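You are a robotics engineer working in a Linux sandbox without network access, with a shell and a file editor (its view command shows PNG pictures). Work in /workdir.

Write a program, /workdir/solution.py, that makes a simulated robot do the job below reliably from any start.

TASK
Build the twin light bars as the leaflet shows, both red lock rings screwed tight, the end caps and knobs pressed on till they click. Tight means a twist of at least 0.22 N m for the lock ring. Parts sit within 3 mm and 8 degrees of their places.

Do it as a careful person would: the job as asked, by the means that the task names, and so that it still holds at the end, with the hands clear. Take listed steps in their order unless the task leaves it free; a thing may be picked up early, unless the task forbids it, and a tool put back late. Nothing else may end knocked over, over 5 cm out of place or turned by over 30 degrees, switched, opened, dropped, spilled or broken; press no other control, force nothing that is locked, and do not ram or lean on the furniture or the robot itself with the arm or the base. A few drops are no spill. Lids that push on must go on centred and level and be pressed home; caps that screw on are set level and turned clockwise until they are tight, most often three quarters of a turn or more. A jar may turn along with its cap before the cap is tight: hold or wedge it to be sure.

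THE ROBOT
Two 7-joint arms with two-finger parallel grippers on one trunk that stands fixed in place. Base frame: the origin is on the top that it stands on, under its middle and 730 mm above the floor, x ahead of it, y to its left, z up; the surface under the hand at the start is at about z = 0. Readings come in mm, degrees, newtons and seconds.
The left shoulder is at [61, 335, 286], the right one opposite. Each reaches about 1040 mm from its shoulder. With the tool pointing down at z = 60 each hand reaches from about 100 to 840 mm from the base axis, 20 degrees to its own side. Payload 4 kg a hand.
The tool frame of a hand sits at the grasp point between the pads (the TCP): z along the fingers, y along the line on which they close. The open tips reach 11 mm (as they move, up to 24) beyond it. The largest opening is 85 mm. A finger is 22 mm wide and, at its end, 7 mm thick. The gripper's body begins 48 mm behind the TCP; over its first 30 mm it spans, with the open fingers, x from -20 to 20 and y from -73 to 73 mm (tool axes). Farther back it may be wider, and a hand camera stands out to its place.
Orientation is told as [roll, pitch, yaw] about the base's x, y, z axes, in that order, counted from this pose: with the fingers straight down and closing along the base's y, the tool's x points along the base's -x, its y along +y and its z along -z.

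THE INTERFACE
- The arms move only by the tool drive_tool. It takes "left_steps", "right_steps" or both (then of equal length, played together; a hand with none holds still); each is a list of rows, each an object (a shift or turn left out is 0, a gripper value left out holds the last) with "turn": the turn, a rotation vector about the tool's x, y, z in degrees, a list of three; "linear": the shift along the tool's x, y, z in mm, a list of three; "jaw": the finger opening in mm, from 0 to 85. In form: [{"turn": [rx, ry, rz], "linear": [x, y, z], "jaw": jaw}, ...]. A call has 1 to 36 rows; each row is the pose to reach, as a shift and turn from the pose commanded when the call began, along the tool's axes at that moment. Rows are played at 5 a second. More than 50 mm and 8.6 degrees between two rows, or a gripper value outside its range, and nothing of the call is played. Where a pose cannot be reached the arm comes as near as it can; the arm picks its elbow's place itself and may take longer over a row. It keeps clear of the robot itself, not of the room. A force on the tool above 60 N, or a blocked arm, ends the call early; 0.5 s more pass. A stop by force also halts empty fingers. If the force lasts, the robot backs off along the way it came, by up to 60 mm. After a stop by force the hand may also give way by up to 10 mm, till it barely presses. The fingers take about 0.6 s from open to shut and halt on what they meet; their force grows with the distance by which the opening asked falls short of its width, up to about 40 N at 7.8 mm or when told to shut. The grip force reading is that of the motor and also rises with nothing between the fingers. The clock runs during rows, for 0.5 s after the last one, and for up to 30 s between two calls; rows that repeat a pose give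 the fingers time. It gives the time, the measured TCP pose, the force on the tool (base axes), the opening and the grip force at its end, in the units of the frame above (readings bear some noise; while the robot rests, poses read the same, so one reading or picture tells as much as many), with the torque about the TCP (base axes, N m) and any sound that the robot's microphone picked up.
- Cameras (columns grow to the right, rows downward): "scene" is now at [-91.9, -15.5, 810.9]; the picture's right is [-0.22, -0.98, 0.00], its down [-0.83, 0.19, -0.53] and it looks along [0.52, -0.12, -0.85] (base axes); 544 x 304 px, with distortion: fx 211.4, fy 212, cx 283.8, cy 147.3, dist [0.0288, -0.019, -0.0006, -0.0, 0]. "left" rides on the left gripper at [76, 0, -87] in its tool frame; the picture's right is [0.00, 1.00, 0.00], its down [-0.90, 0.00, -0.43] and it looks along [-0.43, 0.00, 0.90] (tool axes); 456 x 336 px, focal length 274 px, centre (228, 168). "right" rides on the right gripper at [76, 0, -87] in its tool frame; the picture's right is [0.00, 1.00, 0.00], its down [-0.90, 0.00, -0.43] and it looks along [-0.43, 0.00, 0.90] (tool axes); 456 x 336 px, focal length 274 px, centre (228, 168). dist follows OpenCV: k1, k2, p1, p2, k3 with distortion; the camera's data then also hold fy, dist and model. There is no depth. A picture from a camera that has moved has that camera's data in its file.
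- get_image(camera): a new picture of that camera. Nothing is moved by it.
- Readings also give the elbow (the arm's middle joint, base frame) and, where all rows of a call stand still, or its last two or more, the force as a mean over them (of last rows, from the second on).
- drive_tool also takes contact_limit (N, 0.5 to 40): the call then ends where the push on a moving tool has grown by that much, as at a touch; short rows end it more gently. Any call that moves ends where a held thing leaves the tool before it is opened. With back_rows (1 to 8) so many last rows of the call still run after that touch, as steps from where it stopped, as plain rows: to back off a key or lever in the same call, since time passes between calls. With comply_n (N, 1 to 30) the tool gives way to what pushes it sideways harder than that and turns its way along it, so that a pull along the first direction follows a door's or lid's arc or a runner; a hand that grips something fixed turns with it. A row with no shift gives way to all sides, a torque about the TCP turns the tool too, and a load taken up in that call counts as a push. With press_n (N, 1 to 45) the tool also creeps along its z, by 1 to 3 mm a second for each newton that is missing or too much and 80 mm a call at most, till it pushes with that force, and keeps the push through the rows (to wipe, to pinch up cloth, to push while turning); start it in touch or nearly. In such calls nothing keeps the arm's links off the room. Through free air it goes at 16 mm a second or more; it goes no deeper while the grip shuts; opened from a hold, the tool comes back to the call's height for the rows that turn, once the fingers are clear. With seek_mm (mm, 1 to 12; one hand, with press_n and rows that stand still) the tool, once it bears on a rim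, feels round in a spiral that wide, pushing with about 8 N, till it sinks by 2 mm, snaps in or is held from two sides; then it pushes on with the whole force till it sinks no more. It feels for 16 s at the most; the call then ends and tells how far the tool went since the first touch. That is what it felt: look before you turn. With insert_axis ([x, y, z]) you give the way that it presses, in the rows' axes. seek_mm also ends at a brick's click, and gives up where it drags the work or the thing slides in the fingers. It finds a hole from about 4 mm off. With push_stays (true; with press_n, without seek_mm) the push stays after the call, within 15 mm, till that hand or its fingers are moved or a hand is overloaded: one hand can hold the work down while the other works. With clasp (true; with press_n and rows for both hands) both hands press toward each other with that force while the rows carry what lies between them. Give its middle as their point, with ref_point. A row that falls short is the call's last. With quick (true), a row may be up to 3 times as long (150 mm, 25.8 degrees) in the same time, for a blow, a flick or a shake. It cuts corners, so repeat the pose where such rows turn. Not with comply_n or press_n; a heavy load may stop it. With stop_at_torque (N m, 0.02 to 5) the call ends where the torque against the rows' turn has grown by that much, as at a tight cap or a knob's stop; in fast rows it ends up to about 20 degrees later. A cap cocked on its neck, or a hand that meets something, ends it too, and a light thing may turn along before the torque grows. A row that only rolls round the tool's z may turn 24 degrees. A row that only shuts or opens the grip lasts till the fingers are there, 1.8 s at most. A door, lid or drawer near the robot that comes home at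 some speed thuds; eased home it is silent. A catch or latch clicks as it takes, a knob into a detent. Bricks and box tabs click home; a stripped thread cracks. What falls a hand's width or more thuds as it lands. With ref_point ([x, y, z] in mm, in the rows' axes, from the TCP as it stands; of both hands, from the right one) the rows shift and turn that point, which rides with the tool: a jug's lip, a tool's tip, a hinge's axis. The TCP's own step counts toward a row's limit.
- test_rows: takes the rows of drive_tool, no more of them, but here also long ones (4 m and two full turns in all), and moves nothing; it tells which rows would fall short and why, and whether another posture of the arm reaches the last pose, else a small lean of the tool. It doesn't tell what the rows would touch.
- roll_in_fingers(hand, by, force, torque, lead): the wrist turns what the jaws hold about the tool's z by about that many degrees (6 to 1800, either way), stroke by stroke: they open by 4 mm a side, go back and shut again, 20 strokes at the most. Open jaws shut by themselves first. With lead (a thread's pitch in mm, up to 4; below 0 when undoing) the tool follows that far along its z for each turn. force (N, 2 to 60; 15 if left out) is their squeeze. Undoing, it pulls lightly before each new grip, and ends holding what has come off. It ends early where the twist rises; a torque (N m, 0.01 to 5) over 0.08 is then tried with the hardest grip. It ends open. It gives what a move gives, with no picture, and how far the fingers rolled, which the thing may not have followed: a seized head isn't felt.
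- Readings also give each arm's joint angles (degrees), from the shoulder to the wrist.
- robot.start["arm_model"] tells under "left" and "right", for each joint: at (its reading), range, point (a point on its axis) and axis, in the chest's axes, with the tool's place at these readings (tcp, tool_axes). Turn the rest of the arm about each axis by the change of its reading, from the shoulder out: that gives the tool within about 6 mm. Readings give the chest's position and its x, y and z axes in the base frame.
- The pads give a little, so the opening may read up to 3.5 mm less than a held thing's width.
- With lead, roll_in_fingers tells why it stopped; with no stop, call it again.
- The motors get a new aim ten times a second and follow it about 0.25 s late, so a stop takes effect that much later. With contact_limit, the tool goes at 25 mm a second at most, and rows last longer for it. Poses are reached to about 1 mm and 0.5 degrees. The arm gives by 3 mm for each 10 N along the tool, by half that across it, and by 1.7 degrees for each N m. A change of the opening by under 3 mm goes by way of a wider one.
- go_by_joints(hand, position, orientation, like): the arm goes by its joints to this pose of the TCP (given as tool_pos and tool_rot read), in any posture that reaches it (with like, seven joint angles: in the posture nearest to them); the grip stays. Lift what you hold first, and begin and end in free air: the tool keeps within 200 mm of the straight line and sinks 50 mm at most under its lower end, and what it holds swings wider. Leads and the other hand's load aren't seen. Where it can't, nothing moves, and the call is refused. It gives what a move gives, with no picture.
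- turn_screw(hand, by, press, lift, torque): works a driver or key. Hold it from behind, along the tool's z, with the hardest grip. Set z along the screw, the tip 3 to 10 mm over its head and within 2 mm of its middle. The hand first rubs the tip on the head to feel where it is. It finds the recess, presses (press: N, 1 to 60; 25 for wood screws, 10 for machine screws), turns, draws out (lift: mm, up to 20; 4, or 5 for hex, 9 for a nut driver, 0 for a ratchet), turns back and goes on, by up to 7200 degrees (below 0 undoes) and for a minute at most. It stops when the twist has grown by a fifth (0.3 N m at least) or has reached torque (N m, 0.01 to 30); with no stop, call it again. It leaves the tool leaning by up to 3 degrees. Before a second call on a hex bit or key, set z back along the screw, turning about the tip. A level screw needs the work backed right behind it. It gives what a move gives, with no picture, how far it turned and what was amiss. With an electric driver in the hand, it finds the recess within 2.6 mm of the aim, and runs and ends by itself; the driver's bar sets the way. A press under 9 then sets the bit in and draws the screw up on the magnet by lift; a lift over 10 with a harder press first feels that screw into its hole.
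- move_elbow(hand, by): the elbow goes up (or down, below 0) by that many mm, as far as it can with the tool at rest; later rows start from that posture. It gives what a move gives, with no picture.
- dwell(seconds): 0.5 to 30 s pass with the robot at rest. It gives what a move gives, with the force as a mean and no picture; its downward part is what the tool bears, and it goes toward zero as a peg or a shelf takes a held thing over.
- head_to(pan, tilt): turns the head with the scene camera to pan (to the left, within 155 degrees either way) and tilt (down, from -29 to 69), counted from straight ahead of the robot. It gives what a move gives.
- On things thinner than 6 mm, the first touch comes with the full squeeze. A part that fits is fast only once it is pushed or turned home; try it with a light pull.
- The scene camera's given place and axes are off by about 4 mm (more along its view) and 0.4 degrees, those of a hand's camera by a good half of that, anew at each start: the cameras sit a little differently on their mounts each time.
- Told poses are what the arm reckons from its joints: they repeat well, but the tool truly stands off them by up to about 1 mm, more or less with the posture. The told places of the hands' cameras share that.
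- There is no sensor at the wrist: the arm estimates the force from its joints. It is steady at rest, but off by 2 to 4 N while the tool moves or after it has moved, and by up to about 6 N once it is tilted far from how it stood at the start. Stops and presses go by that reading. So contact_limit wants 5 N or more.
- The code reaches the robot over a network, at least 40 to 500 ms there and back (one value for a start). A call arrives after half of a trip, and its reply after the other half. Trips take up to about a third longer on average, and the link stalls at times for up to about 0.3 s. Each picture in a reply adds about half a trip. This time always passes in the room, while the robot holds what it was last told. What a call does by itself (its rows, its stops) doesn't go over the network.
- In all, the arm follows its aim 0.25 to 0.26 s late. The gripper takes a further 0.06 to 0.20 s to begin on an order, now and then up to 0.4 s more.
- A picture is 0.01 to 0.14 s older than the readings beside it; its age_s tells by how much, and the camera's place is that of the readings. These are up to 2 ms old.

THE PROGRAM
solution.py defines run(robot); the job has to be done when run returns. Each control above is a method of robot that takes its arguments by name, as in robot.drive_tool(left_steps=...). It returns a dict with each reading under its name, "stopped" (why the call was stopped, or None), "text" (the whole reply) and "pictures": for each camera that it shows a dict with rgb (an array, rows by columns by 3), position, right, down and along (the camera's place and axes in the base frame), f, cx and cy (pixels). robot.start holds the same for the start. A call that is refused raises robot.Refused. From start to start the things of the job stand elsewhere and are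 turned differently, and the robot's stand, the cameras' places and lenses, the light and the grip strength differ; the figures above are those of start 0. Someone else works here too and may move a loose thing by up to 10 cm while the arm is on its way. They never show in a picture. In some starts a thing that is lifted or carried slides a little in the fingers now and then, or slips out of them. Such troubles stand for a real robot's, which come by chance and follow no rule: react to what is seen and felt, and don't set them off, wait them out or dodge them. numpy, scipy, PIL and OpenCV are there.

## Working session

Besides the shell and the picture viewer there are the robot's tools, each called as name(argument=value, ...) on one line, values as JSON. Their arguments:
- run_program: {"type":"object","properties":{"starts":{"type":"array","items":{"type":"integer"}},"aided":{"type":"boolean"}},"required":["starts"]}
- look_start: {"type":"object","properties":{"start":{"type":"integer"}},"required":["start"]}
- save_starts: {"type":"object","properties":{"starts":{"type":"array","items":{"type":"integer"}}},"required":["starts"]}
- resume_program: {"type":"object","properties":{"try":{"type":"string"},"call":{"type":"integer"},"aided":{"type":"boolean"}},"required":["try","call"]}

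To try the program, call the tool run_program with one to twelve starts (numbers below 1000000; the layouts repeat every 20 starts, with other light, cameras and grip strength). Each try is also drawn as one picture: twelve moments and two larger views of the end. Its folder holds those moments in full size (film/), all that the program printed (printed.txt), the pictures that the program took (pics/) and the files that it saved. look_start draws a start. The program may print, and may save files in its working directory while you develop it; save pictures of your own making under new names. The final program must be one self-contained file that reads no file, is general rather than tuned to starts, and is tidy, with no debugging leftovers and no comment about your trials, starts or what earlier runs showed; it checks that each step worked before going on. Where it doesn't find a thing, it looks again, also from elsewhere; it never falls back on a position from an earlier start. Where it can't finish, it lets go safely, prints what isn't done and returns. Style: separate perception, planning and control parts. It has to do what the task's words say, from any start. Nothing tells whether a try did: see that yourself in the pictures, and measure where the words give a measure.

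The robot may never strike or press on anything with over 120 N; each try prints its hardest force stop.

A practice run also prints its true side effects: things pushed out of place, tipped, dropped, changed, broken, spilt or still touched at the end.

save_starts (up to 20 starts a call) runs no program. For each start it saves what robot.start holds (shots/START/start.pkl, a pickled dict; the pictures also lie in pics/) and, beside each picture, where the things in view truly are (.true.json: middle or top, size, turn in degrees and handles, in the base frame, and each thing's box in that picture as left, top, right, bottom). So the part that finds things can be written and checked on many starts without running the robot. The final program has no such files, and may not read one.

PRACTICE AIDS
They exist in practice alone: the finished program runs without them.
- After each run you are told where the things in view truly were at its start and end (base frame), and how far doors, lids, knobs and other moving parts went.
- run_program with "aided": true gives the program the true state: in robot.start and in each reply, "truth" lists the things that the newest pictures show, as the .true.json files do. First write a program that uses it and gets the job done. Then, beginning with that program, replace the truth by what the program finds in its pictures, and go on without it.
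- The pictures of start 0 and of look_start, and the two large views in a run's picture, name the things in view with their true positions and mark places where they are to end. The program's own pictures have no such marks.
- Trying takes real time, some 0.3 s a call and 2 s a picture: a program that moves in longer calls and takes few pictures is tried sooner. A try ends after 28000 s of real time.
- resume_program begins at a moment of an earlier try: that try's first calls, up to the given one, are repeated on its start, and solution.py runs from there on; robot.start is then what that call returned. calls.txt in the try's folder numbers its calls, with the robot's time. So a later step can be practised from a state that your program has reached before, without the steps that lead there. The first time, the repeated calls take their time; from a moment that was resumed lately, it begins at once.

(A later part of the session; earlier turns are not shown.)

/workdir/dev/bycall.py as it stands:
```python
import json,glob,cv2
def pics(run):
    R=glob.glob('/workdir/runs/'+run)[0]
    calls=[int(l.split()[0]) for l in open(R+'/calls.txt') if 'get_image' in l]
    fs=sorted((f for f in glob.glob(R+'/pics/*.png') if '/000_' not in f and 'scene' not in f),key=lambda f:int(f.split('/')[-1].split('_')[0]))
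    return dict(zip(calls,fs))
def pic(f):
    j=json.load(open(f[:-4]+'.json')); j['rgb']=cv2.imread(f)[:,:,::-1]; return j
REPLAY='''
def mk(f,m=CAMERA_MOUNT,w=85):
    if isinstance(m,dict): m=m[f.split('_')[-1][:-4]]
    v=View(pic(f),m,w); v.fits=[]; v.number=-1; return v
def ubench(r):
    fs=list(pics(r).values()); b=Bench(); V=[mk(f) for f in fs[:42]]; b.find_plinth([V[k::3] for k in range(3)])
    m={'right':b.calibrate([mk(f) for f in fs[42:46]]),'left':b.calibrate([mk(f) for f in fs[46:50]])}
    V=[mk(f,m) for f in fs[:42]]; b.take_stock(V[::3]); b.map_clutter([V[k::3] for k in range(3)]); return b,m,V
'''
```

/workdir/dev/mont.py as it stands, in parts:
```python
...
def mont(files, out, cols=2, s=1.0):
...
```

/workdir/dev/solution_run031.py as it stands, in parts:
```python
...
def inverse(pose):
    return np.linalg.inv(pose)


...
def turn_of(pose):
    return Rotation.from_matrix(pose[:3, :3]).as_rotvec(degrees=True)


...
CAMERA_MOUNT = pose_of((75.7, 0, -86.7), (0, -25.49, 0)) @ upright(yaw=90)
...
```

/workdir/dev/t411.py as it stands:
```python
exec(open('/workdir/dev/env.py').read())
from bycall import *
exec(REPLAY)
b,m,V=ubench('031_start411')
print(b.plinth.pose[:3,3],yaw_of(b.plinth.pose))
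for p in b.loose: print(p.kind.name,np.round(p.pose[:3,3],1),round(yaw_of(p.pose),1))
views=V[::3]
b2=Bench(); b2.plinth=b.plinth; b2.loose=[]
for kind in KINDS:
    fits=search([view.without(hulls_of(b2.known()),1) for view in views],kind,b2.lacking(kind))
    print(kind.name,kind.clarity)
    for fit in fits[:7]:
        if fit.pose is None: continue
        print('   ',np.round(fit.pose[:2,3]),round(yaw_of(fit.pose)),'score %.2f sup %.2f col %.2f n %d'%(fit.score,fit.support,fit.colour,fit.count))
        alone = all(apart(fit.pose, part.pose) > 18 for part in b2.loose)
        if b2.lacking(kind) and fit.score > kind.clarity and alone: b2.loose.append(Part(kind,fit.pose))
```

```bash
cd /workdir/dev && cat mont.py; cat >> t411.py <<'E'
print({k:(np.round((inverse(CAMERA_MOUNT)@v)[:3,3],1),np.round(turn_of(inverse(CAMERA_MOUNT)@v),2)) for k,v in m.items()})
ims=[v.rgb[:,:,::-1] for v in views]
rows=[np.hstack(ims[i:i+4]+[np.zeros_like(ims[0])]*(4-len(ims[i:i+4]))) for i in range(0,14,4)]
cv2.imwrite('/tmp/a.png',np.vstack(rows))
for v in views:
    grey = cv2.transform(v.rgb, np.full((1, 3), 1 / 3))
    low, high = np.percentile(grey[::3, ::3], (55, 90))
    print(np.median(v.rgb[(grey >= low) & (grey <= high)], axis=0))
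E
python t411.py | tail -16
```

```text
import sys, cv2, numpy as np
def mont(files, out, cols=2, s=1.0):
    ims=[cv2.imread(f) if isinstance(f,str) else f for f in files]
    ims=[cv2.resize(i,None,fx=s,fy=s,interpolation=cv2.INTER_CUBIC) for i in ims]
    h=max(i.shape[0] for i in ims); w=max(i.shape[1] for i in ims)
    rows=(len(ims)+cols-1)//cols
    M=np.zeros((rows*h,cols*w,3),np.uint8)
    for k,i in enumerate(ims):
        M[k//cols*h:k//cols*h+i.shape[0],k%cols*w:k%cols*w+i.shape[1]]=i
    cv2.imwrite(out,M)
if __name__=='__main__':
    mont(sys.argv[4:],sys.argv[1],int(sys.argv[2]),float(sys.argv[3]))
    [ 697. -422.] 0 score 0.13 sup 0.19 col 0.52 n 162
{'right': (array([-1.1, -2.6,  1.2]), array([-0.08, -0.04, -0.03])), 'left': (array([-2.2,  2. ,  0.7]), array([0.  , 0.11, 0.15]))}
[255. 255. 255.]
[255. 255. 255.]
[255. 255. 255.]
[255. 255. 255.]
[255. 255. 255.]
[255. 255. 255.]
[255. 255. 255.]
[129. 125. 115.]
[122. 119. 110.]
[123. 120. 111.]
[135. 131. 121.]
[124. 122. 113.]
[131. 128. 119.]
[113. 110.  98.]
```

View /tmp/a.png

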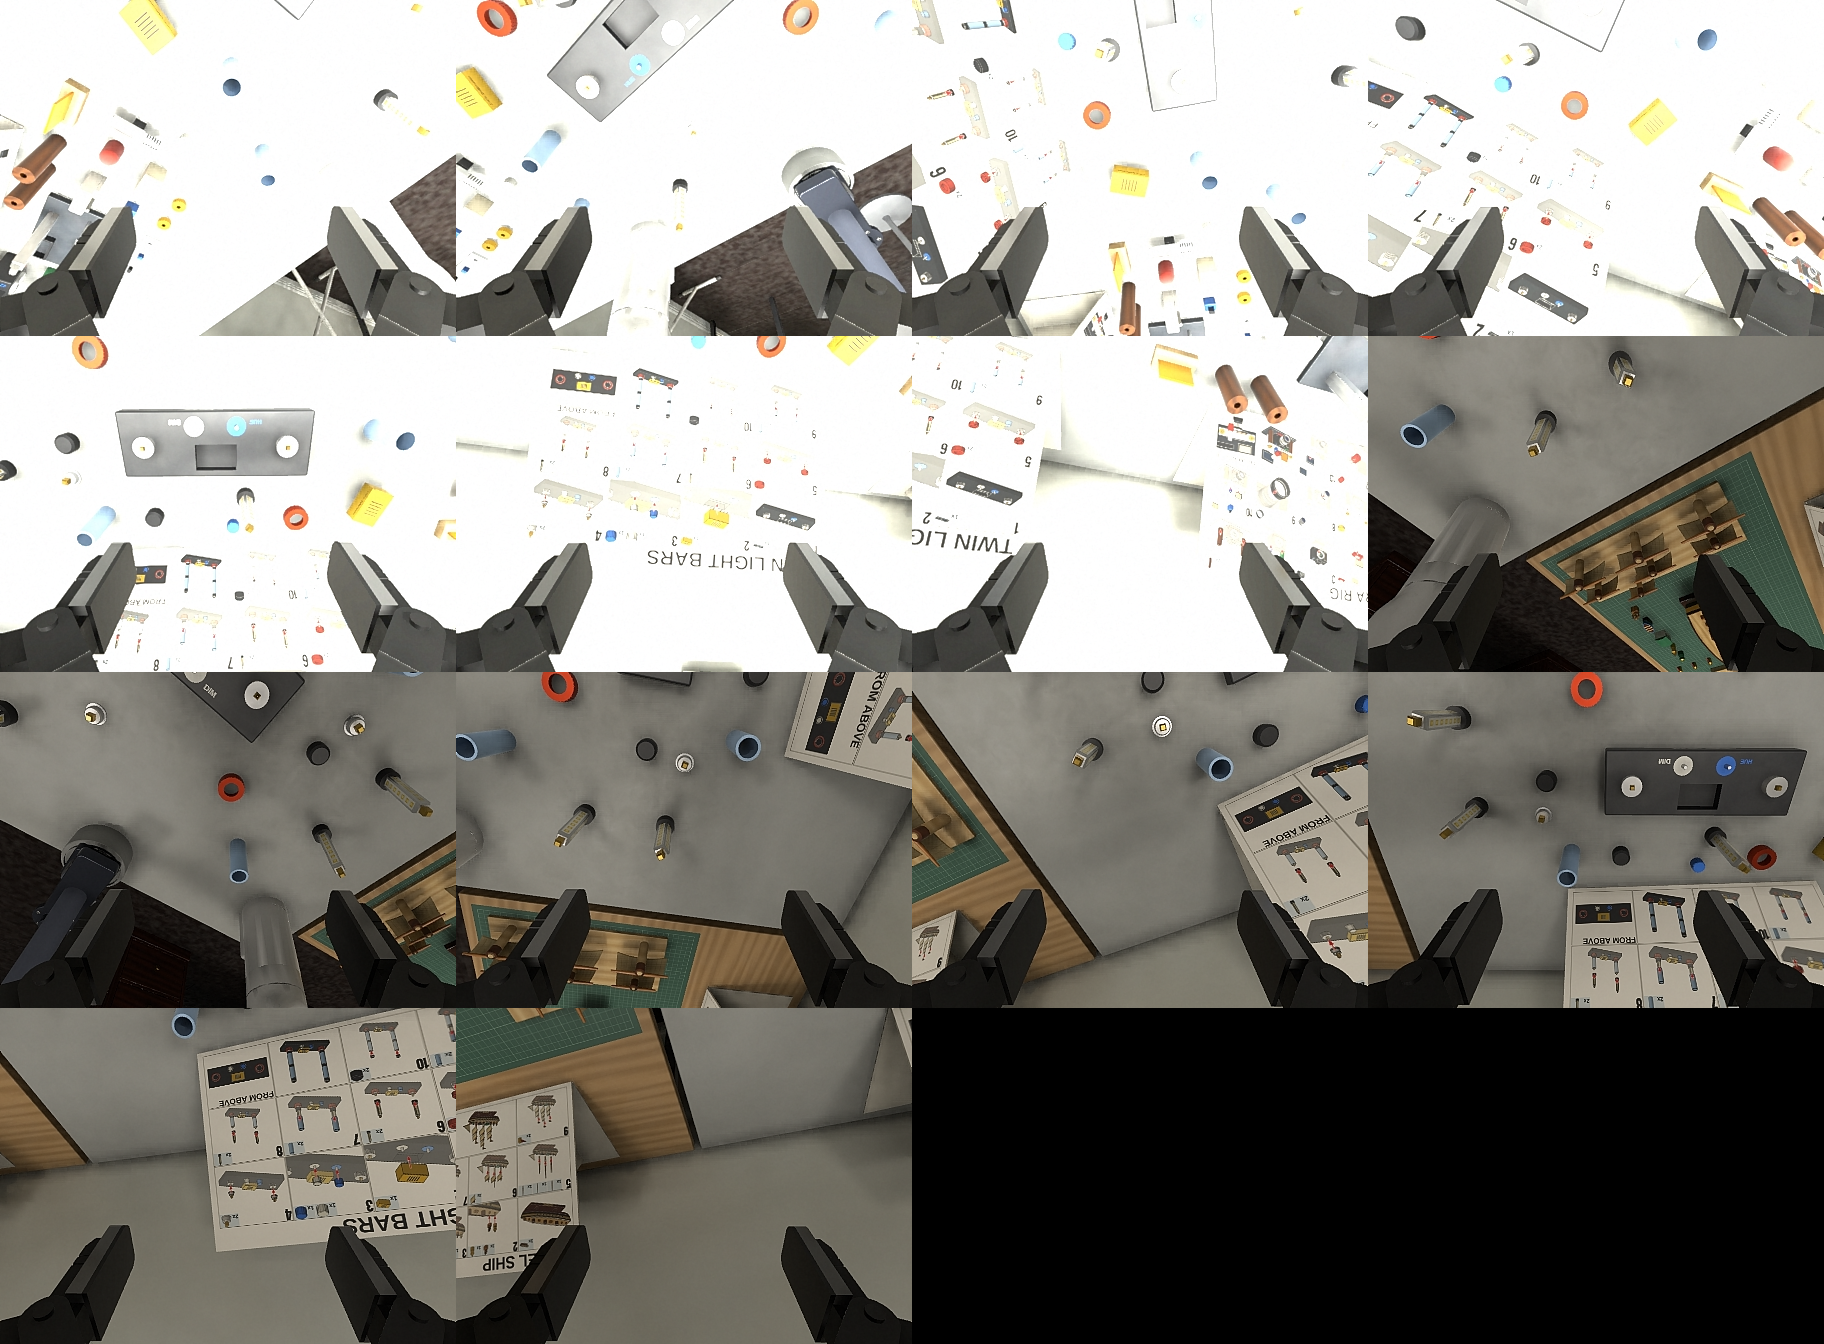

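```bash
cd /workdir/dev && cat > t411b.py <<'E'
from bycall import *
import numpy as np
from mont import mont
P=pics('031_start411')
R='/workdir/runs/031_start411/pics/'
out=[]
for c,f in P.items():
    if 'left' in f:
        im=cv2.imread(f); out.append((c,np.percentile(im,(10,30,50,70)).astype(int).tolist(),round(float((im.min(2)>=250).mean()),2)))
print(out[:30]); print(out[30::25])
fs=[R+'000_left.png',R+'000_right.png',R+'000_scene.png']
for r in sorted(glob.glob('/workdir/runs/*start*11')):
    if r.endswith('411'): continue
    print(r); fs.append(r+'/pics/000_left.png')
mont(fs,'/tmp/a.png',3)
import os
rows=[]
for r in sorted(glob.glob('/workdir/runs/*')):
    row=[r.split('/')[-1]]
    for s in('left','right'):
        f=r+f'/pics/000_{s}.png'
        g=sorted(glob.glob(r+f'/pics/0[0-9][1-9]_{s}.png'))
        if os.path.exists(f) and len(g)>3:
            a=cv2.imread(f); row+=[int(a.mean()),int(np.percentile(a,70)),int(np.median([np.percentile(cv2.imread(x),70) for x in g[:8]]))]
    if len(row)==7: rows.append(row)
seen=set()
for r in rows:
    k=r[0].split('start')[-1]
    if k not in seen: print(r)
    seen.add(k)
E
python t411b.py; ls /workdir/shots | tr '\n' ' '
```

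```text
[(6, [94, 253, 254, 255], 0.7), (8, [96, 253, 255, 255], 0.72), (10, [91, 253, 254, 255], 0.7), (12, [74, 187, 254, 255], 0.58), (14, [80, 217, 254, 255], 0.6), (16, [74, 180, 254, 255], 0.57), (18, [100, 254, 255, 255], 0.74), (20, [104, 253, 255, 255], 0.72), (22, [100, 253, 255, 255], 0.73), (24, [103, 253, 255, 255], 0.72), (26, [104, 253, 255, 255], 0.71), (28, [103, 253, 255, 255], 0.71), (30, [98, 253, 255, 255], 0.71), (32, [115, 254, 255, 255], 0.76), (34, [101, 253, 255, 255], 0.72), (36, [102, 254, 255, 255], 0.77), (38, [98, 254, 255, 255], 0.76), (40, [103, 254, 255, 255], 0.77), (42, [92, 253, 255, 255], 0.71), (44, [100, 254, 255, 255], 0.75), (46, [95, 253, 255, 255], 0.73), (102, [98, 208, 254, 255], 0.63), (104, [98, 214, 254, 255], 0.63), (106, [105, 225, 254, 255], 0.59), (108, [106, 231, 254, 255], 0.66), (111, [97, 253, 255, 255], 0.72), (113, [72, 202, 254, 255], 0.57), (115, [101, 253, 255, 255], 0.72), (117, [102, 253, 255, 255], 0.72), (119, [102, 253, 254, 255], 0.69)]
[(121, [91, 253, 255, 255], 0.72), (421, [87, 240, 254, 255], 0.63), (641, [100, 229, 254, 255], 0.65), (817, [104, 253, 255, 255], 0.73), (1011, [91, 253, 254, 255], 0.68), (1148, [78, 213, 254, 255], 0.6), (1323, [71, 176, 254, 255], 0.56), (1572, [94, 219, 254, 255], 0.65), (1731, [98, 222, 254, 255], 0.63), (1867, [88, 232, 254, 255], 0.57), (2037, [91, 253, 255, 255], 0.71), (2204, [76, 135, 252, 255], 0.49), (2389, [106, 253, 255, 255], 0.73), (2599, [44, 143, 250, 255], 0.48), (2841, [84, 216, 254, 255], 0.56)]
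/workdir/runs/010_start11
/workdir/runs/011_start11
/workdir/runs/017_start11
/workdir/runs/023_start11
/workdir/runs/026_start211
/workdir/runs/027_start111
['005_start8', 105, 129, 131, 108, 135, 109]
['009_start14', 99, 130, 132, 103, 131, 132]
['010_start0', 115, 145, 143, 100, 125, 140]
['010_start1', 95, 121, 130, 114, 139, 142]
['010_start11', 93, 113, 126, 111, 138, 137]
['010_start12', 100, 128, 132, 98, 125, 124]
['010_start16', 99, 117, 127, 105, 131, 130]
['010_start18', 102, 126, 138, 130, 160, 142]
['010_start2', 98, 125, 122, 106, 131, 121]
['010_start4', 92, 113, 123, 112, 138, 135]
['010_start6', 105, 132, 124, 98, 124, 129]
['010_start7', 102, 130, 127, 99, 123, 128]
['011_start13', 98, 121, 122, 113, 139, 130]
['011_start5', 110, 142, 137, 112, 139, 132]
['012_start3', 112, 140, 120, 97, 123, 124]
['012_start9', 100, 125, 127, 89, 113, 104]
['017_start10', 93, 117, 127, 99, 119, 117]
['017_start17', 132, 165, 159, 94, 120, 129]
['022_start15', 97, 123, 136, 121, 148, 131]
['023_start19', 113, 142, 138, 78, 101, 103]
['025_start100', 100, 128, 132, 100, 127, 129]
['025_start101', 96, 121, 129, 113, 137, 127]
['025_start102', 108, 139, 150, 106, 131, 127]
['025_start103', 109, 138, 133, 95, 126, 132]
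['025_start104', 92, 116, 132, 98, 124, 128]
['025_start105', 111, 139, 148, 118, 143, 136]
['025_start106', 93, 119, 134, 102, 131, 126]
['025_start107', 94, 119, 121, 112, 138, 133]
['026_start208', 90, 110, 124, 80, 100, 99]
['026_start209', 88, 109, 115, 102, 130, 128]
['026_start210', 101, 128, 135, 100, 121, 127]
['026_start211', 101, 126, 124, 101, 125, 125]
['026_start212', 104, 132, 128, 105, 134, 122]
['026_start213', 100, 127, 134, 103, 131, 128]
['026_start214', 96, 121, 133, 107, 133, 125]
['026_start215', 97, 117, 122, 114, 143, 145]
['027_start109', 87, 111, 121, 106, 131, 126]
['027_start111', 111, 140, 148, 95, 118, 126]
['027_start116', 97, 126, 123, 106, 134, 127]
['027_start117', 96, 119, 134, 96, 118, 124]
['027_start118', 93, 117, 123, 104, 128, 114]
['027_start119', 98, 124, 134, 96, 128, 132]
['028_start300', 111, 141, 140, 101, 125, 125]
['028_start301', 92, 116, 135, 124, 151, 143]
['028_start302', 68, 89, 101, 114, 141, 133]
['028_start316', 94, 121, 118, 95, 120, 136]
['028_start317', 99, 120, 127, 104, 128, 138]
['028_start318', 108, 132, 146, 101, 126, 122]
['028_start319', 88, 108, 120, 96, 123, 123]
['029_start303', 101, 135, 137, 102, 127, 137]
['029_start304', 95, 121, 126, 106, 134, 136]
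['029_start305', 100, 126, 136, 97, 121, 125]
['029_start306', 101, 134, 131, 120, 150, 143]
['029_start307', 98, 121, 136, 109, 136, 133]
['029_start312', 112, 139, 136, 92, 118, 122]
['029_start315', 103, 127, 139, 108, 131, 135]
['030_start404', 92, 114, 124, 101, 129, 121]
['030_start406', 88, 111, 118, 92, 114, 114]
['030_start408', 109, 137, 137, 109, 135, 140]
['030_start409', 99, 123, 120, 105, 134, 123]
['030_start410', 90, 114, 120, 112, 135, 130]
['030_start417', 103, 127, 140, 105, 132, 128]
['030_start418', 91, 112, 140, 123, 154, 143]
['031_start400', 102, 131, 138, 92, 116, 117]
['031_start405', 96, 120, 129, 108, 136, 134]
['031_start411', 225, 255, 255, 105, 128, 120]
['031_start413', 100, 131, 136, 103, 131, 126]
['031_start414', 100, 128, 136, 81, 102, 115]
['031_start416', 95, 120, 125, 104, 132, 146]
['031_start419', 107, 133, 146, 92, 121, 140]
0 1 10 11 12 13 14 15 16 17 18 19 2 3 4 5 6 7 8 9 
```

View /tmp/a.png

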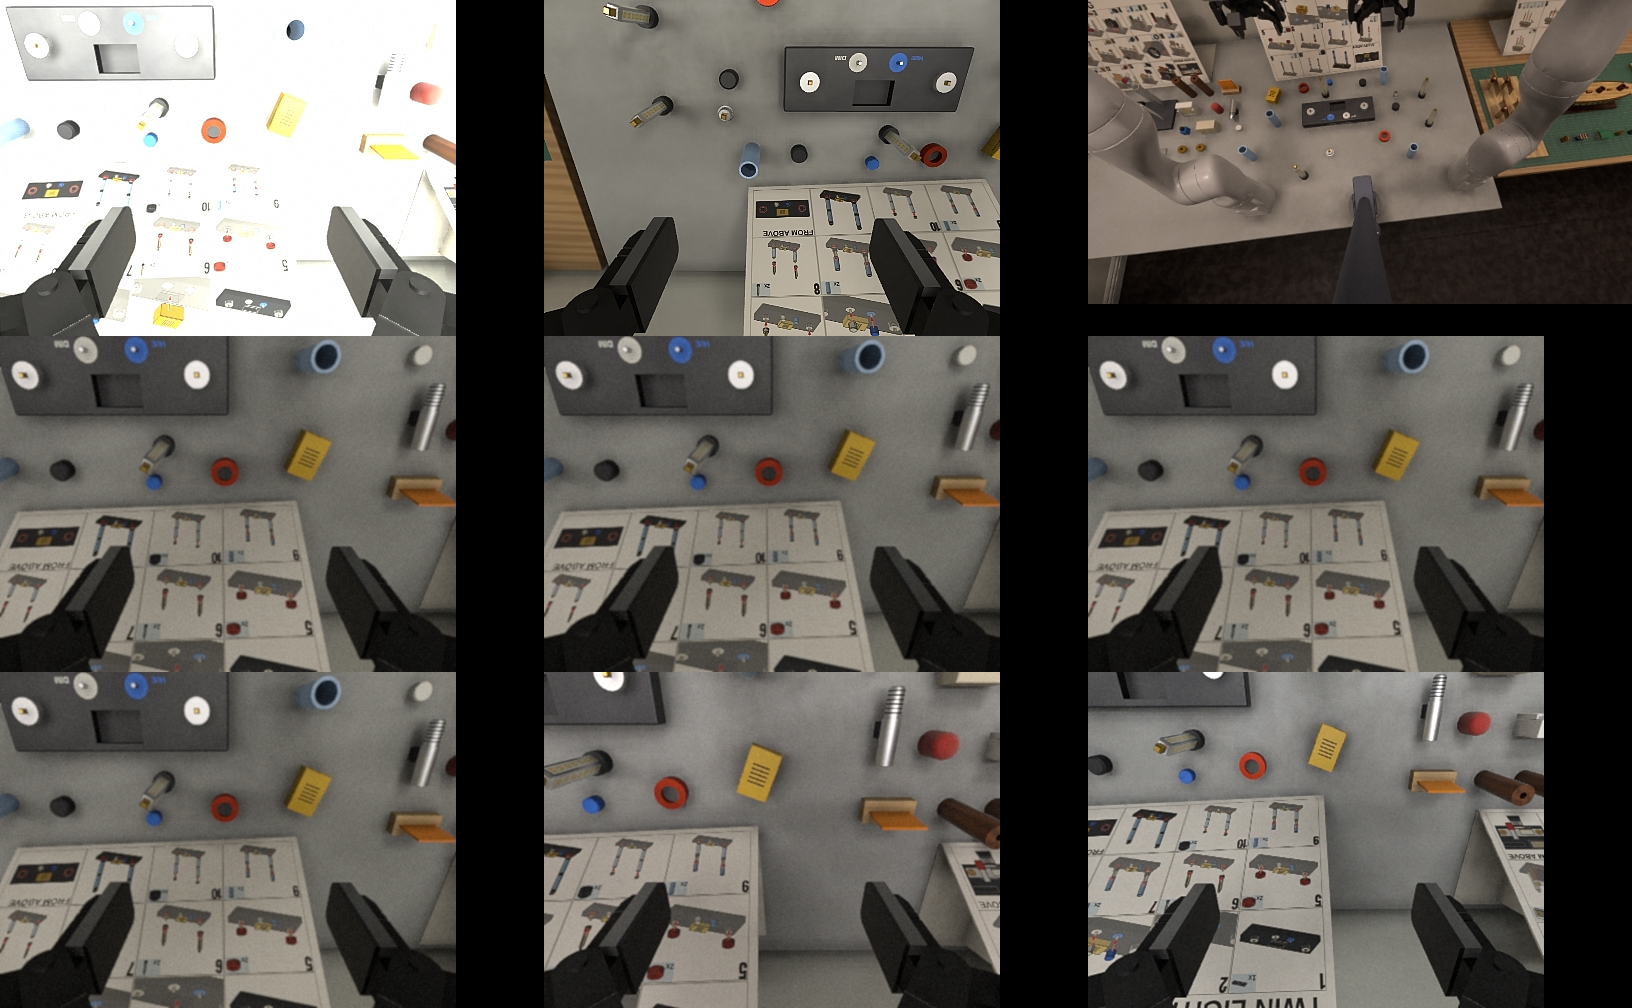

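save_starts(starts=[1000,1001,1002,1003,1004,1005,1006,1007,1008,1009,1010,1011,1012,1013,1014,1015,1016,1017,1018,1019])

```text
shots/1000: start.pkl, pics/000_scene.true.json, pics/000_right.true.json, pics/000_left.true.json
shots/1001: start.pkl, pics/000_scene.true.json, pics/000_right.true.json, pics/000_left.true.json
shots/1002: start.pkl, pics/000_scene.true.json, pics/000_right.true.json, pics/000_left.true.json
shots/1003: start.pkl, pics/000_scene.true.json, pics/000_right.true.json, pics/000_left.true.json
shots/1004: start.pkl, pics/000_scene.true.json, pics/000_right.true.json, pics/000_left.true.json
shots/1005: start.pkl, pics/000_scene.true.json, pics/000_right.true.json, pics/000_left.true.json
shots/1006: start.pkl, pics/000_scene.true.json, pics/000_right.true.json, pics/000_left.true.json
shots/1007: start.pkl, pics/000_scene.true.json, pics/000_right.true.json, pics/000_left.true.json
shots/1008: start.pkl, pics/000_scene.true.json, pics/000_right.true.json, pics/000_left.true.json
shots/1009: start.pkl, pics/000_scene.true.json, pics/000_right.true.json, pics/000_left.true.json
shots/1010: start.pkl, pics/000_scene.true.json, pics/000_right.true.json, pics/000_left.true.json
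shots/1011: start.pkl, pics/000_scene.true.json, pics/000_right.true.json, pics/000_left.true.json
shots/1012: start.pkl, pics/000_scene.true.json, pics/000_right.true.json, pics/000_left.true.json
shots/1013: start.pkl, pics/000_scene.true.json, pics/000_right.true.json, pics/000_left.true.json
shots/1014: start.pkl, pics/000_scene.true.json, pics/000_right.true.json, pics/000_left.true.json
shots/1015: start.pkl, pics/000_scene.true.json, pics/000_right.true.json, pics/000_left.true.json
shots/1016: start.pkl, pics/000_scene.true.json, pics/000_right.true.json, pics/000_left.true.json
shots/1017: start.pkl, pics/000_scene.true.json, pics/000_right.true.json, pics/000_left.true.json
shots/1018: start.pkl, pics/000_scene.true.json, pics/000_right.true.json, pics/000_left.true.json
shots/1019: start.pkl, pics/000_scene.true.json, pics/000_right.true.json, pics/000_left.true.json
```

```bash
cd /workdir/dev; df -h /workdir | tail -1; ls /workdir/shots/1000 /workdir/shots/1000/pics
```

```text
/dev/vda        252G  6.1G   76G   8% /
/workdir/shots/1000:
pics
start.pkl

/workdir/shots/1000/pics:
000_left.json
000_left.png
000_left.true.json
000_right.json
000_right.png
000_right.true.json
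000_scene.json
000_scene.png
000_scene.true.json
```

save_starts(starts=[1020,1021,1022,1023,1024,1025,1026,1027,1028,1029,1030,1031,1032,1033,1034,1035,1036,1037,1038,1039])

```text
shots/1020: start.pkl, pics/000_scene.true.json, pics/000_right.true.json, pics/000_left.true.json
shots/1021: start.pkl, pics/000_scene.true.json, pics/000_right.true.json, pics/000_left.true.json
shots/1022: start.pkl, pics/000_scene.true.json, pics/000_right.true.json, pics/000_left.true.json
shots/1023: start.pkl, pics/000_scene.true.json, pics/000_right.true.json, pics/000_left.true.json
shots/1024: start.pkl, pics/000_scene.true.json, pics/000_right.true.json, pics/000_left.true.json
shots/1025: start.pkl, pics/000_scene.true.json, pics/000_right.true.json, pics/000_left.true.json
shots/1026: start.pkl, pics/000_scene.true.json, pics/000_right.true.json, pics/000_left.true.json
shots/1027: start.pkl, pics/000_scene.true.json, pics/000_right.true.json, pics/000_left.true.json
shots/1028: start.pkl, pics/000_scene.true.json, pics/000_right.true.json, pics/000_left.true.json
shots/1029: start.pkl, pics/000_scene.true.json, pics/000_right.true.json, pics/000_left.true.json
shots/1030: start.pkl, pics/000_scene.true.json, pics/000_right.true.json, pics/000_left.true.json
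shots/1031: start.pkl, pics/000_scene.true.json, pics/000_right.true.json, pics/000_left.true.json
shots/1032: start.pkl, pics/000_scene.true.json, pics/000_right.true.json, pics/000_left.true.json
shots/1033: start.pkl, pics/000_scene.true.json, pics/000_right.true.json, pics/000_left.true.json
shots/1034: start.pkl, pics/000_scene.true.json, pics/000_right.true.json, pics/000_left.true.json
shots/1035: start.pkl, pics/000_scene.true.json, pics/000_right.true.json, pics/000_left.true.json
shots/1036: start.pkl, pics/000_scene.true.json, pics/000_right.true.json, pics/000_left.true.json
shots/1037: start.pkl, pics/000_scene.true.json, pics/000_right.true.json, pics/000_left.true.json
shots/1038: start.pkl, pics/000_scene.true.json, pics/000_right.true.json, pics/000_left.true.json
shots/1039: start.pkl, pics/000_scene.true.json, pics/000_right.true.json, pics/000_left.true.json
```

save_starts(starts=[1040,1041,1042,1043,1044,1045,1046,1047,1048,1049,1050,1051,1052,1053,1054,1055,1056,1057,1058,1059])

```text
shots/1040: start.pkl, pics/000_scene.true.json, pics/000_right.true.json, pics/000_left.true.json
shots/1041: start.pkl, pics/000_scene.true.json, pics/000_right.true.json, pics/000_left.true.json
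shots/1042: start.pkl, pics/000_scene.true.json, pics/000_right.true.json, pics/000_left.true.json
shots/1043: start.pkl, pics/000_scene.true.json, pics/000_right.true.json, pics/000_left.true.json
shots/1044: start.pkl, pics/000_scene.true.json, pics/000_right.true.json, pics/000_left.true.json
shots/1045: start.pkl, pics/000_scene.true.json, pics/000_right.true.json, pics/000_left.true.json
shots/1046: start.pkl, pics/000_scene.true.json, pics/000_right.true.json, pics/000_left.true.json
shots/1047: start.pkl, pics/000_scene.true.json, pics/000_right.true.json, pics/000_left.true.json
shots/1048: start.pkl, pics/000_scene.true.json, pics/000_right.true.json, pics/000_left.true.json
shots/1049: start.pkl, pics/000_scene.true.json, pics/000_right.true.json, pics/000_left.true.json
shots/1050: start.pkl, pics/000_scene.true.json, pics/000_right.true.json, pics/000_left.true.json
shots/1051: start.pkl, pics/000_scene.true.json, pics/000_right.true.json, pics/000_left.true.json
shots/1052: start.pkl, pics/000_scene.true.json, pics/000_right.true.json, pics/000_left.true.json
shots/1053: start.pkl, pics/000_scene.true.json, pics/000_right.true.json, pics/000_left.true.json
shots/1054: start.pkl, pics/000_scene.true.json, pics/000_right.true.json, pics/000_left.true.json
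shots/1055: start.pkl, pics/000_scene.true.json, pics/000_right.true.json, pics/000_left.true.json
shots/1056: start.pkl, pics/000_scene.true.json, pics/000_right.true.json, pics/000_left.true.json
shots/1057: start.pkl, pics/000_scene.true.json, pics/000_right.true.json, pics/000_left.true.json
shots/1058: start.pkl, pics/000_scene.true.json, pics/000_right.true.json, pics/000_left.true.json
shots/1059: start.pkl, pics/000_scene.true.json, pics/000_right.true.json, pics/000_left.true.json
```

save_starts(starts=[1060,1061,1062,1063,1064,1065,1066,1067,1068,1069,1070,1071,1072,1073,1074,1075,1076,1077,1078,1079])

```text
shots/1060: start.pkl, pics/000_scene.true.json, pics/000_right.true.json, pics/000_left.true.json
shots/1061: start.pkl, pics/000_scene.true.json, pics/000_right.true.json, pics/000_left.true.json
shots/1062: start.pkl, pics/000_scene.true.json, pics/000_right.true.json, pics/000_left.true.json
shots/1063: start.pkl, pics/000_scene.true.json, pics/000_right.true.json, pics/000_left.true.json
shots/1064: start.pkl, pics/000_scene.true.json, pics/000_right.true.json, pics/000_left.true.json
shots/1065: start.pkl, pics/000_scene.true.json, pics/000_right.true.json, pics/000_left.true.json
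shots/1066: start.pkl, pics/000_scene.true.json, pics/000_right.true.json, pics/000_left.true.json
shots/1067: start.pkl, pics/000_scene.true.json, pics/000_right.true.json, pics/000_left.true.json
shots/1068: start.pkl, pics/000_scene.true.json, pics/000_right.true.json, pics/000_left.true.json
shots/1069: start.pkl, pics/000_scene.true.json, pics/000_right.true.json, pics/000_left.true.json
shots/1070: start.pkl, pics/000_scene.true.json, pics/000_right.true.json, pics/000_left.true.json
shots/1071: start.pkl, pics/000_scene.true.json, pics/000_right.true.json, pics/000_left.true.json
shots/1072: start.pkl, pics/000_scene.true.json, pics/000_right.true.json, pics/000_left.true.json
shots/1073: start.pkl, pics/000_scene.true.json, pics/000_right.true.json, pics/000_left.true.json
shots/1074: start.pkl, pics/000_scene.true.json, pics/000_right.true.json, pics/000_left.true.json
shots/1075: start.pkl, pics/000_scene.true.json, pics/000_right.true.json, pics/000_left.true.json
shots/1076: start.pkl, pics/000_scene.true.json, pics/000_right.true.json, pics/000_left.true.json
shots/1077: start.pkl, pics/000_scene.true.json, pics/000_right.true.json, pics/000_left.true.json
shots/1078: start.pkl, pics/000_scene.true.json, pics/000_right.true.json, pics/000_left.true.json
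shots/1079: start.pkl, pics/000_scene.true.json, pics/000_right.true.json, pics/000_left.true.json
```

save_starts(starts=[1080,1081,1082,1083,1084,1085,1086,1087,1088,1089,1090,1091,1092,1093,1094,1095,1096,1097,1098,1099])

```text
shots/1080: start.pkl, pics/000_scene.true.json, pics/000_right.true.json, pics/000_left.true.json
shots/1081: start.pkl, pics/000_scene.true.json, pics/000_right.true.json, pics/000_left.true.json
shots/1082: start.pkl, pics/000_scene.true.json, pics/000_right.true.json, pics/000_left.true.json
shots/1083: start.pkl, pics/000_scene.true.json, pics/000_right.true.json, pics/000_left.true.json
shots/1084: start.pkl, pics/000_scene.true.json, pics/000_right.true.json, pics/000_left.true.json
shots/1085: start.pkl, pics/000_scene.true.json, pics/000_right.true.json, pics/000_left.true.json
shots/1086: start.pkl, pics/000_scene.true.json, pics/000_right.true.json, pics/000_left.true.json
shots/1087: start.pkl, pics/000_scene.true.json, pics/000_right.true.json, pics/000_left.true.json
shots/1088: start.pkl, pics/000_scene.true.json, pics/000_right.true.json, pics/000_left.true.json
shots/1089: start.pkl, pics/000_scene.true.json, pics/000_right.true.json, pics/000_left.true.json
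shots/1090: start.pkl, pics/000_scene.true.json, pics/000_right.true.json, pics/000_left.true.json
shots/1091: start.pkl, pics/000_scene.true.json, pics/000_right.true.json, pics/000_left.true.json
shots/1092: start.pkl, pics/000_scene.true.json, pics/000_right.true.json, pics/000_left.true.json
shots/1093: start.pkl, pics/000_scene.true.json, pics/000_right.true.json, pics/000_left.true.json
shots/1094: start.pkl, pics/000_scene.true.json, pics/000_right.true.json, pics/000_left.true.json
shots/1095: start.pkl, pics/000_scene.true.json, pics/000_right.true.json, pics/000_left.true.json
shots/1096: start.pkl, pics/000_scene.true.json, pics/000_right.true.json, pics/000_left.true.json
shots/1097: start.pkl, pics/000_scene.true.json, pics/000_right.true.json, pics/000_left.true.json
shots/1098: start.pkl, pics/000_scene.true.json, pics/000_right.true.json, pics/000_left.true.json
shots/1099: start.pkl, pics/000_scene.true.json, pics/000_right.true.json, pics/000_left.true.json
```

```bash
cd /workdir/dev && cat > expo.py <<'E'
import glob,cv2,numpy as np
rows=[]
for d in glob.glob('/workdir/shots/*'):
    for s in ('left','right','scene'):
        a=cv2.imread(f'{d}/pics/000_{s}.png')
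        g=a.mean(2); lo,hi=np.percentile(g,(55,90)); t=np.median(a[(g>=lo)&(g<=hi)],0)
        rows.append((s,round(float(np.percentile(g,70))),d.split('/')[-1],np.round(np.log(t[[2,0]]/t[1]),2).tolist()))
H=sorted((r for r in rows if r[0]!='scene'),key=lambda r:r[1]); S=sorted((r for r in rows if r[0]=='scene'),key=lambda r:r[1])
print(len(H)); print(H[:6]); print(H[-8:]); print(S[:4]); print(S[-4:])
E
python expo.py
```

```text
240
[('left', 94, '1078', [0.01, -0.04]), ('left', 98, '1082', [-0.01, -0.03]), ('right', 101, '1057', [0.04, -0.09]), ('left', 102, '1029', [-0.05, -0.02]), ('right', 102, '19', [0.05, -0.08]), ('left', 102, '1026', [-0.08, -0.02])]
[('left', 150, '1072', [-0.02, -0.04]), ('right', 152, '1062', [0.04, -0.09]), ('right', 153, '1034', [0.0, -0.06]), ('left', 155, '1087', [0.04, -0.08]), ('right', 160, '18', [-0.01, -0.02]), ('left', 161, '17', [0.12, -0.1]), ('right', 164, '1069', [0.04, -0.08]), ('left', 167, '1031', [-0.03, -0.04])]
[('scene', 100, '1030', [0.02, -0.07]), ('scene', 101, '1015', [0.05, -0.03]), ('scene', 106, '1047', [0.04, -0.08]), ('scene', 107, '1086', [0.03, -0.07])]
[('scene', 148, '1066', [0.02, -0.05]), ('scene', 149, '1048', [0.03, -0.06]), ('scene', 154, '1038', [0.01, -0.06]), ('scene', 162, '1051', [0.01, -0.05])]
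```

save_starts(starts=[411,1111,1131,1151,1171,1191,1211,1231,1251,1271,1291,1311,1331,1351,1371,1391,1411,1431,1451,1471])

```text
shots/411: start.pkl, pics/000_scene.true.json, pics/000_right.true.json, pics/000_left.true.json
shots/1111: start.pkl, pics/000_scene.true.json, pics/000_right.true.json, pics/000_left.true.json
shots/1131: start.pkl, pics/000_scene.true.json, pics/000_right.true.json, pics/000_left.true.json
shots/1151: start.pkl, pics/000_scene.true.json, pics/000_right.true.json, pics/000_left.true.json
shots/1171: start.pkl, pics/000_scene.true.json, pics/000_right.true.json, pics/000_left.true.json
shots/1191: start.pkl, pics/000_scene.true.json, pics/000_right.true.json, pics/000_left.true.json
shots/1211: start.pkl, pics/000_scene.true.json, pics/000_right.true.json, pics/000_left.true.json
shots/1231: start.pkl, pics/000_scene.true.json, pics/000_right.true.json, pics/000_left.true.json
shots/1251: start.pkl, pics/000_scene.true.json, pics/000_right.true.json, pics/000_left.true.json
shots/1271: start.pkl, pics/000_scene.true.json, pics/000_right.true.json, pics/000_left.true.json
shots/1291: start.pkl, pics/000_scene.true.json, pics/000_right.true.json, pics/000_left.true.json
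shots/1311: start.pkl, pics/000_scene.true.json, pics/000_right.true.json, pics/000_left.true.json
shots/1331: start.pkl, pics/000_scene.true.json, pics/000_right.true.json, pics/000_left.true.json
shots/1351: start.pkl, pics/000_scene.true.json, pics/000_right.true.json, pics/000_left.true.json
shots/1371: start.pkl, pics/000_scene.true.json, pics/000_right.true.json, pics/000_left.true.json
shots/1391: start.pkl, pics/000_scene.true.json, pics/000_right.true.json, pics/000_left.true.json
shots/1411: start.pkl, pics/000_scene.true.json, pics/000_right.true.json, pics/000_left.true.json
shots/1431: start.pkl, pics/000_scene.true.json, pics/000_right.true.json, pics/000_left.true.json
shots/1451: start.pkl, pics/000_scene.true.json, pics/000_right.true.json, pics/000_left.true.json
shots/1471: start.pkl, pics/000_scene.true.json, pics/000_right.true.json, pics/000_left.true.json
```

```bash
cd /workdir/dev && python expo.py; cat mk.sh mkfinal.sh mkdrop.sh; cat src/z_dev.py; grep -n "DEV" src/*.py | cut -c1-220; grep -n "SIDES" src/*.py | cut -c1-200
```

```text
280
[('left', 94, '1078', [0.01, -0.04]), ('left', 98, '1082', [-0.01, -0.03]), ('right', 101, '1057', [0.04, -0.09]), ('left', 102, '1029', [-0.05, -0.02]), ('right', 102, '19', [0.05, -0.08]), ('left', 102, '1026', [-0.08, -0.02])]
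[('right', 152, '1062', [0.04, -0.09]), ('right', 153, '1034', [0.0, -0.06]), ('left', 155, '1087', [0.04, -0.08]), ('right', 160, '18', [-0.01, -0.02]), ('left', 161, '17', [0.12, -0.1]), ('right', 164, '1069', [0.04, -0.08]), ('left', 167, '1031', [-0.03, -0.04]), ('left', 255, '411', [0.0, 0.0])]
[('scene', 100, '1030', [0.02, -0.07]), ('scene', 101, '1015', [0.05, -0.03]), ('scene', 106, '1047', [0.04, -0.08]), ('scene', 107, '1086', [0.03, -0.07])]
[('scene', 149, '1048', [0.03, -0.06]), ('scene', 153, '1131', [-0.01, -0.05]), ('scene', 154, '1038', [0.01, -0.06]), ('scene', 162, '1051', [0.01, -0.05])]
#!/bin/bash
cd /workdir/dev; cat src/*.py > ../solution.py; python3 -c "import sys; sys.path.insert(0,'/workdir'); import solution" && wc -l ../solution.py
python3 lint.py
#!/bin/bash
cd /workdir/dev; cat src/[a-i]*.py | grep -v '#DEV$' > ../solution.py; python3 -c "import sys; sys.path.insert(0,'/workdir'); import solution" && wc -l ../solution.py
python3 lint.py
#!/bin/bash
cd /workdir/dev; ./mk.sh; (echo "SEED=$1; NDROPS=$2"; cat drop_hook.py) >> ../solution.py


import pickle, time
LOG=[]
import io
NOTES=io.StringIO()
np.set_printoptions(precision=1,suppress=True,linewidth=200)
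import sys
TAGS=dict(look_around='survey',calibrate='calib',inspect='close',read_label='label',approach='above',pick='at',put_down='aside',line_up='hover',come_over='come',advance='seat',check_all='final')
def record(arm,reply,view):
    f=sys._getframe()
    while f and f.f_code.co_name not in TAGS: f=f.f_back
    tag=TAGS[f.f_code.co_name] if f else ''
    if tag=='hover' and 'place' in f.f_locals: tag='over'
    p=dict(reply['pictures'][arm.side]); p['rgb']=None
    view.number=len(LOG); view.fits=[]
    LOG.append(dict(tag=tag,side=arm.side,pic=p,mount=arm.mount,width=arm.opening,truth=reply.get('truth'),fits=view.fits))
def dump(): open('notes.txt','w').write(NOTES.getvalue()); pickle.dump(LOG,open('log.pkl','wb'))
def note(*a): print('   ',len(LOG)-1,*[('%.1f'%x if isinstance(x,float) and abs(x)>1 and x!=round(x,2) else ' '.join(map(str,x)) if isinstance(x,tuple) else x) for x in a],file=NOTES,flush=True)
_run=run
def run(robot):
    try: _run(robot)
    finally: dump()
src/d_find.py:122:    note("marks", *[round(fit_pose(views, marks, f.pose, (0.3,) * 3 + (0,) * 3, reaches=(1.5, 1.5)).evidence, 1) for f in (best, refine(best.pose, 180))])  #DEV
src/d_find.py:152:    note("held", (inverse(view.tool) @ fit.pose - load.pose)[[0, 2], 3], round(fit.support, 2))  #DEV
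src/d_find.py:153:    view.fits.append((load.kind.name, fit.pose))  #DEV
src/e_depth.py:93:        note("plinth found", round(best.score, 2))  #DEV
src/e_depth.py:107:        note("mount", fit.values, round(fit.support, 2))  #DEV
src/e_depth.py:118:                if fit.score > 0.25: note("found" if self.lacking(kind) and fit.score > kind.clarity else "spare", kind.name, fit.pose[:3, 3], round(fit.score, 2))  #DEV
src/e_depth.py:137:        note("review plinth", fit.pose[:2, 3] - whole.pose[:2, 3], round(fit.score, 2))  #DEV
src/e_depth.py:144:                note("review gone", part.kind.name, part.pose[:3, 3], round(fit.score, 2))  #DEV
src/e_depth.py:158:        note("suspects", kind.name, *np.round(spots).astype(int))  #DEV
src/e_depth.py:189:            note("identify", kind.name, part.middle, "lean", round(lean_of(part.pose)), round(fit.support, 2), round(fit.colour, 2), "overlap", round(self.overlap(part), 2), round(fit.score, 2))  #DEV
src/e_depth.py:194:                for view in views: view.fits.append((kind.name, part.pose))  #DEV
src/e_depth.py:210:        note("locate", part.kind.name, fit.pose[:3, 3], fit.pose[:2, 3] - part.pose[:2, 3], round(angle_between(fit.pose, part.pose)), round(fit.colour, 2), round(fit.support, 2))  #DEV
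src/e_depth.py:211:        view.fits.append((part.kind.name, fit.pose))  #DEV
src/e_depth.py:220:        note("plinth", fit.pose[:2, 3] - self.plinth.pose[:2, 3], round(yaw_of(fit.pose), 2), round(fit.support, 2))  #DEV
src/e_depth.py:221:        view.fits.append(("plinth", fit.pose))  #DEV
src/e_depth.py:234:        note("tower", fit.pose[:2, 3] - self.plinth.pose[:2, 3], round(fit.support, 2))  #DEV
src/e_depth.py:235:        view.fits += [(p.kind.name, fit.pose @ p.pose) for p in self.below(seat)[-2:]]  #DEV
src/e_depth.py:243:        note("seated", kind.name, best.pose[:3, 3] - place[:3, 3], round(best.colour, 2), round(best.support, 2))  #DEV
src/e_depth.py:244:        view.fits.append((kind.name, best.pose))  #DEV
src/h_arm.py:39:        if "heard:" in reply["text"] or reply["stopped"] and "changed by as much" not in reply["stopped"]: note("reply", str(reply["stopped"])[:95], self.sounds[-2:], reading("ft_force"))  #DEV
src/h_arm.py:40:        self.reply = reply  #DEV
src/h_arm.py:57:            note("test refused")  #DEV
src/h_arm.py:59:        if "fall short" in reply["text"]: note("test", reply["text"][:200].replace("\n", " "))  #DEV
src/h_arm.py:71:            if short and not stopped: note("short", batch[-1][:3, 3], lean_and_yaw(batch[-1]), self.pose[:3, 3], self.joints, [x[:200] for x in self.reply["text"].splitlines() if not x.startswith(("left_"
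src/h_arm.py:118:                if self.awkward(): note("unwind left awkward", self.joints)  #DEV
src/h_arm.py:120:            note("unwind refused", self.joints)  #DEV
src/h_arm.py:148:        record(self, reply, view)  #DEV
src/i_build.py:96:        note("STEP", "battery pack", self.arm.reply["clock"])  #DEV
src/i_build.py:103:        note("inspect", kind.name, spot, side, len(tools))  #DEV
src/i_build.py:139:            note("plan", move.part.kind.name, "to seat" if move.seat else "aside", move.side, round(move.cost, 1), move.load.width, move.grasp[:3, 3], lean_and_yaw(move.grasp)[0], round(lean_and_yaw(mo
src/i_build.py:169:        note("grip", offset, arm.opening, arm.joints)  #DEV
src/i_build.py:215:        note("over", (self.arm.aim - seated(place))[:2, 3])  #DEV
src/i_build.py:229:            note("push", round(gap, 1), self.sounds)  #DEV
src/i_build.py:266:                note("press", round(self.arm.pose[2, 3] - on_top[2, 3], 1), self.sounds)  #DEV
src/i_build.py:278:            note("roll", self.arm.reply["fingers rolled"], self.arm.pose[:3, 3] - tool[:3, 3])  #DEV
src/i_build.py:344:                note("SETBACK", setback)  #DEV
src/i_build.py:359:                if left: note("STEP", left[0].kind.name, self.arm.reply["clock"])  #DEV
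src/f_reach.py:7:SIDES = {"left": 1, "right": -1}
src/f_reach.py:24:    return tool_pose(x, SIDES[side] * y, z, SIDES[side] * yaw, tilt)
src/f_reach.py:28:    return SHOULDER * (1, SIDES[side], 1)
src/f_reach.py:53:        self.out = SIDES[side] * np.array([-ahead[1], ahead[0], 0])
src/f_reach.py:64:            (length(in_tool[:2]), -SIDES[side] * in_tool[1], tool[:3, 2] @ self.out),
src/g_plan.py:184:        for tilt, yaw, side in product((0, 10, -10, 20, -20, 30, -30, 40, -40), yaws, SIDES):
src/g_plan.py:214:        return min(self.easiest(side, tools, terrain, 40)[0] for side in SIDES)
src/g_plan.py:239:        for (least, load, grasps, costs), side in product(ways_up(part), SIDES):
src/g_plan.py:274:        plans = {side: [] for side in SIDES}
src/g_plan.py:284:            for side in SIDES:
src/g_plan.py:296:                             for side in SIDES)
src/i_build.py:10:        self.arms = {side: Arm(robot, side, self.sounds) for side in SIDES}
src/i_build.py:45:        for other in SIDES.keys() - {side}:
src/i_build.py:62:        for side in SIDES:
src/i_build.py:72:        tools = [tool_pose(x - 20, y, z, SIDES[side] * yaw) for yaw, z in ((0, 190), (90, 160), (180, 140), (250, 170))]
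src/i_build.py:86:        for side in reversed(SIDES):
src/i_build.py:89:            for view, (side, _) in zip(views, product(SIDES, LOOKOUTS)):
```

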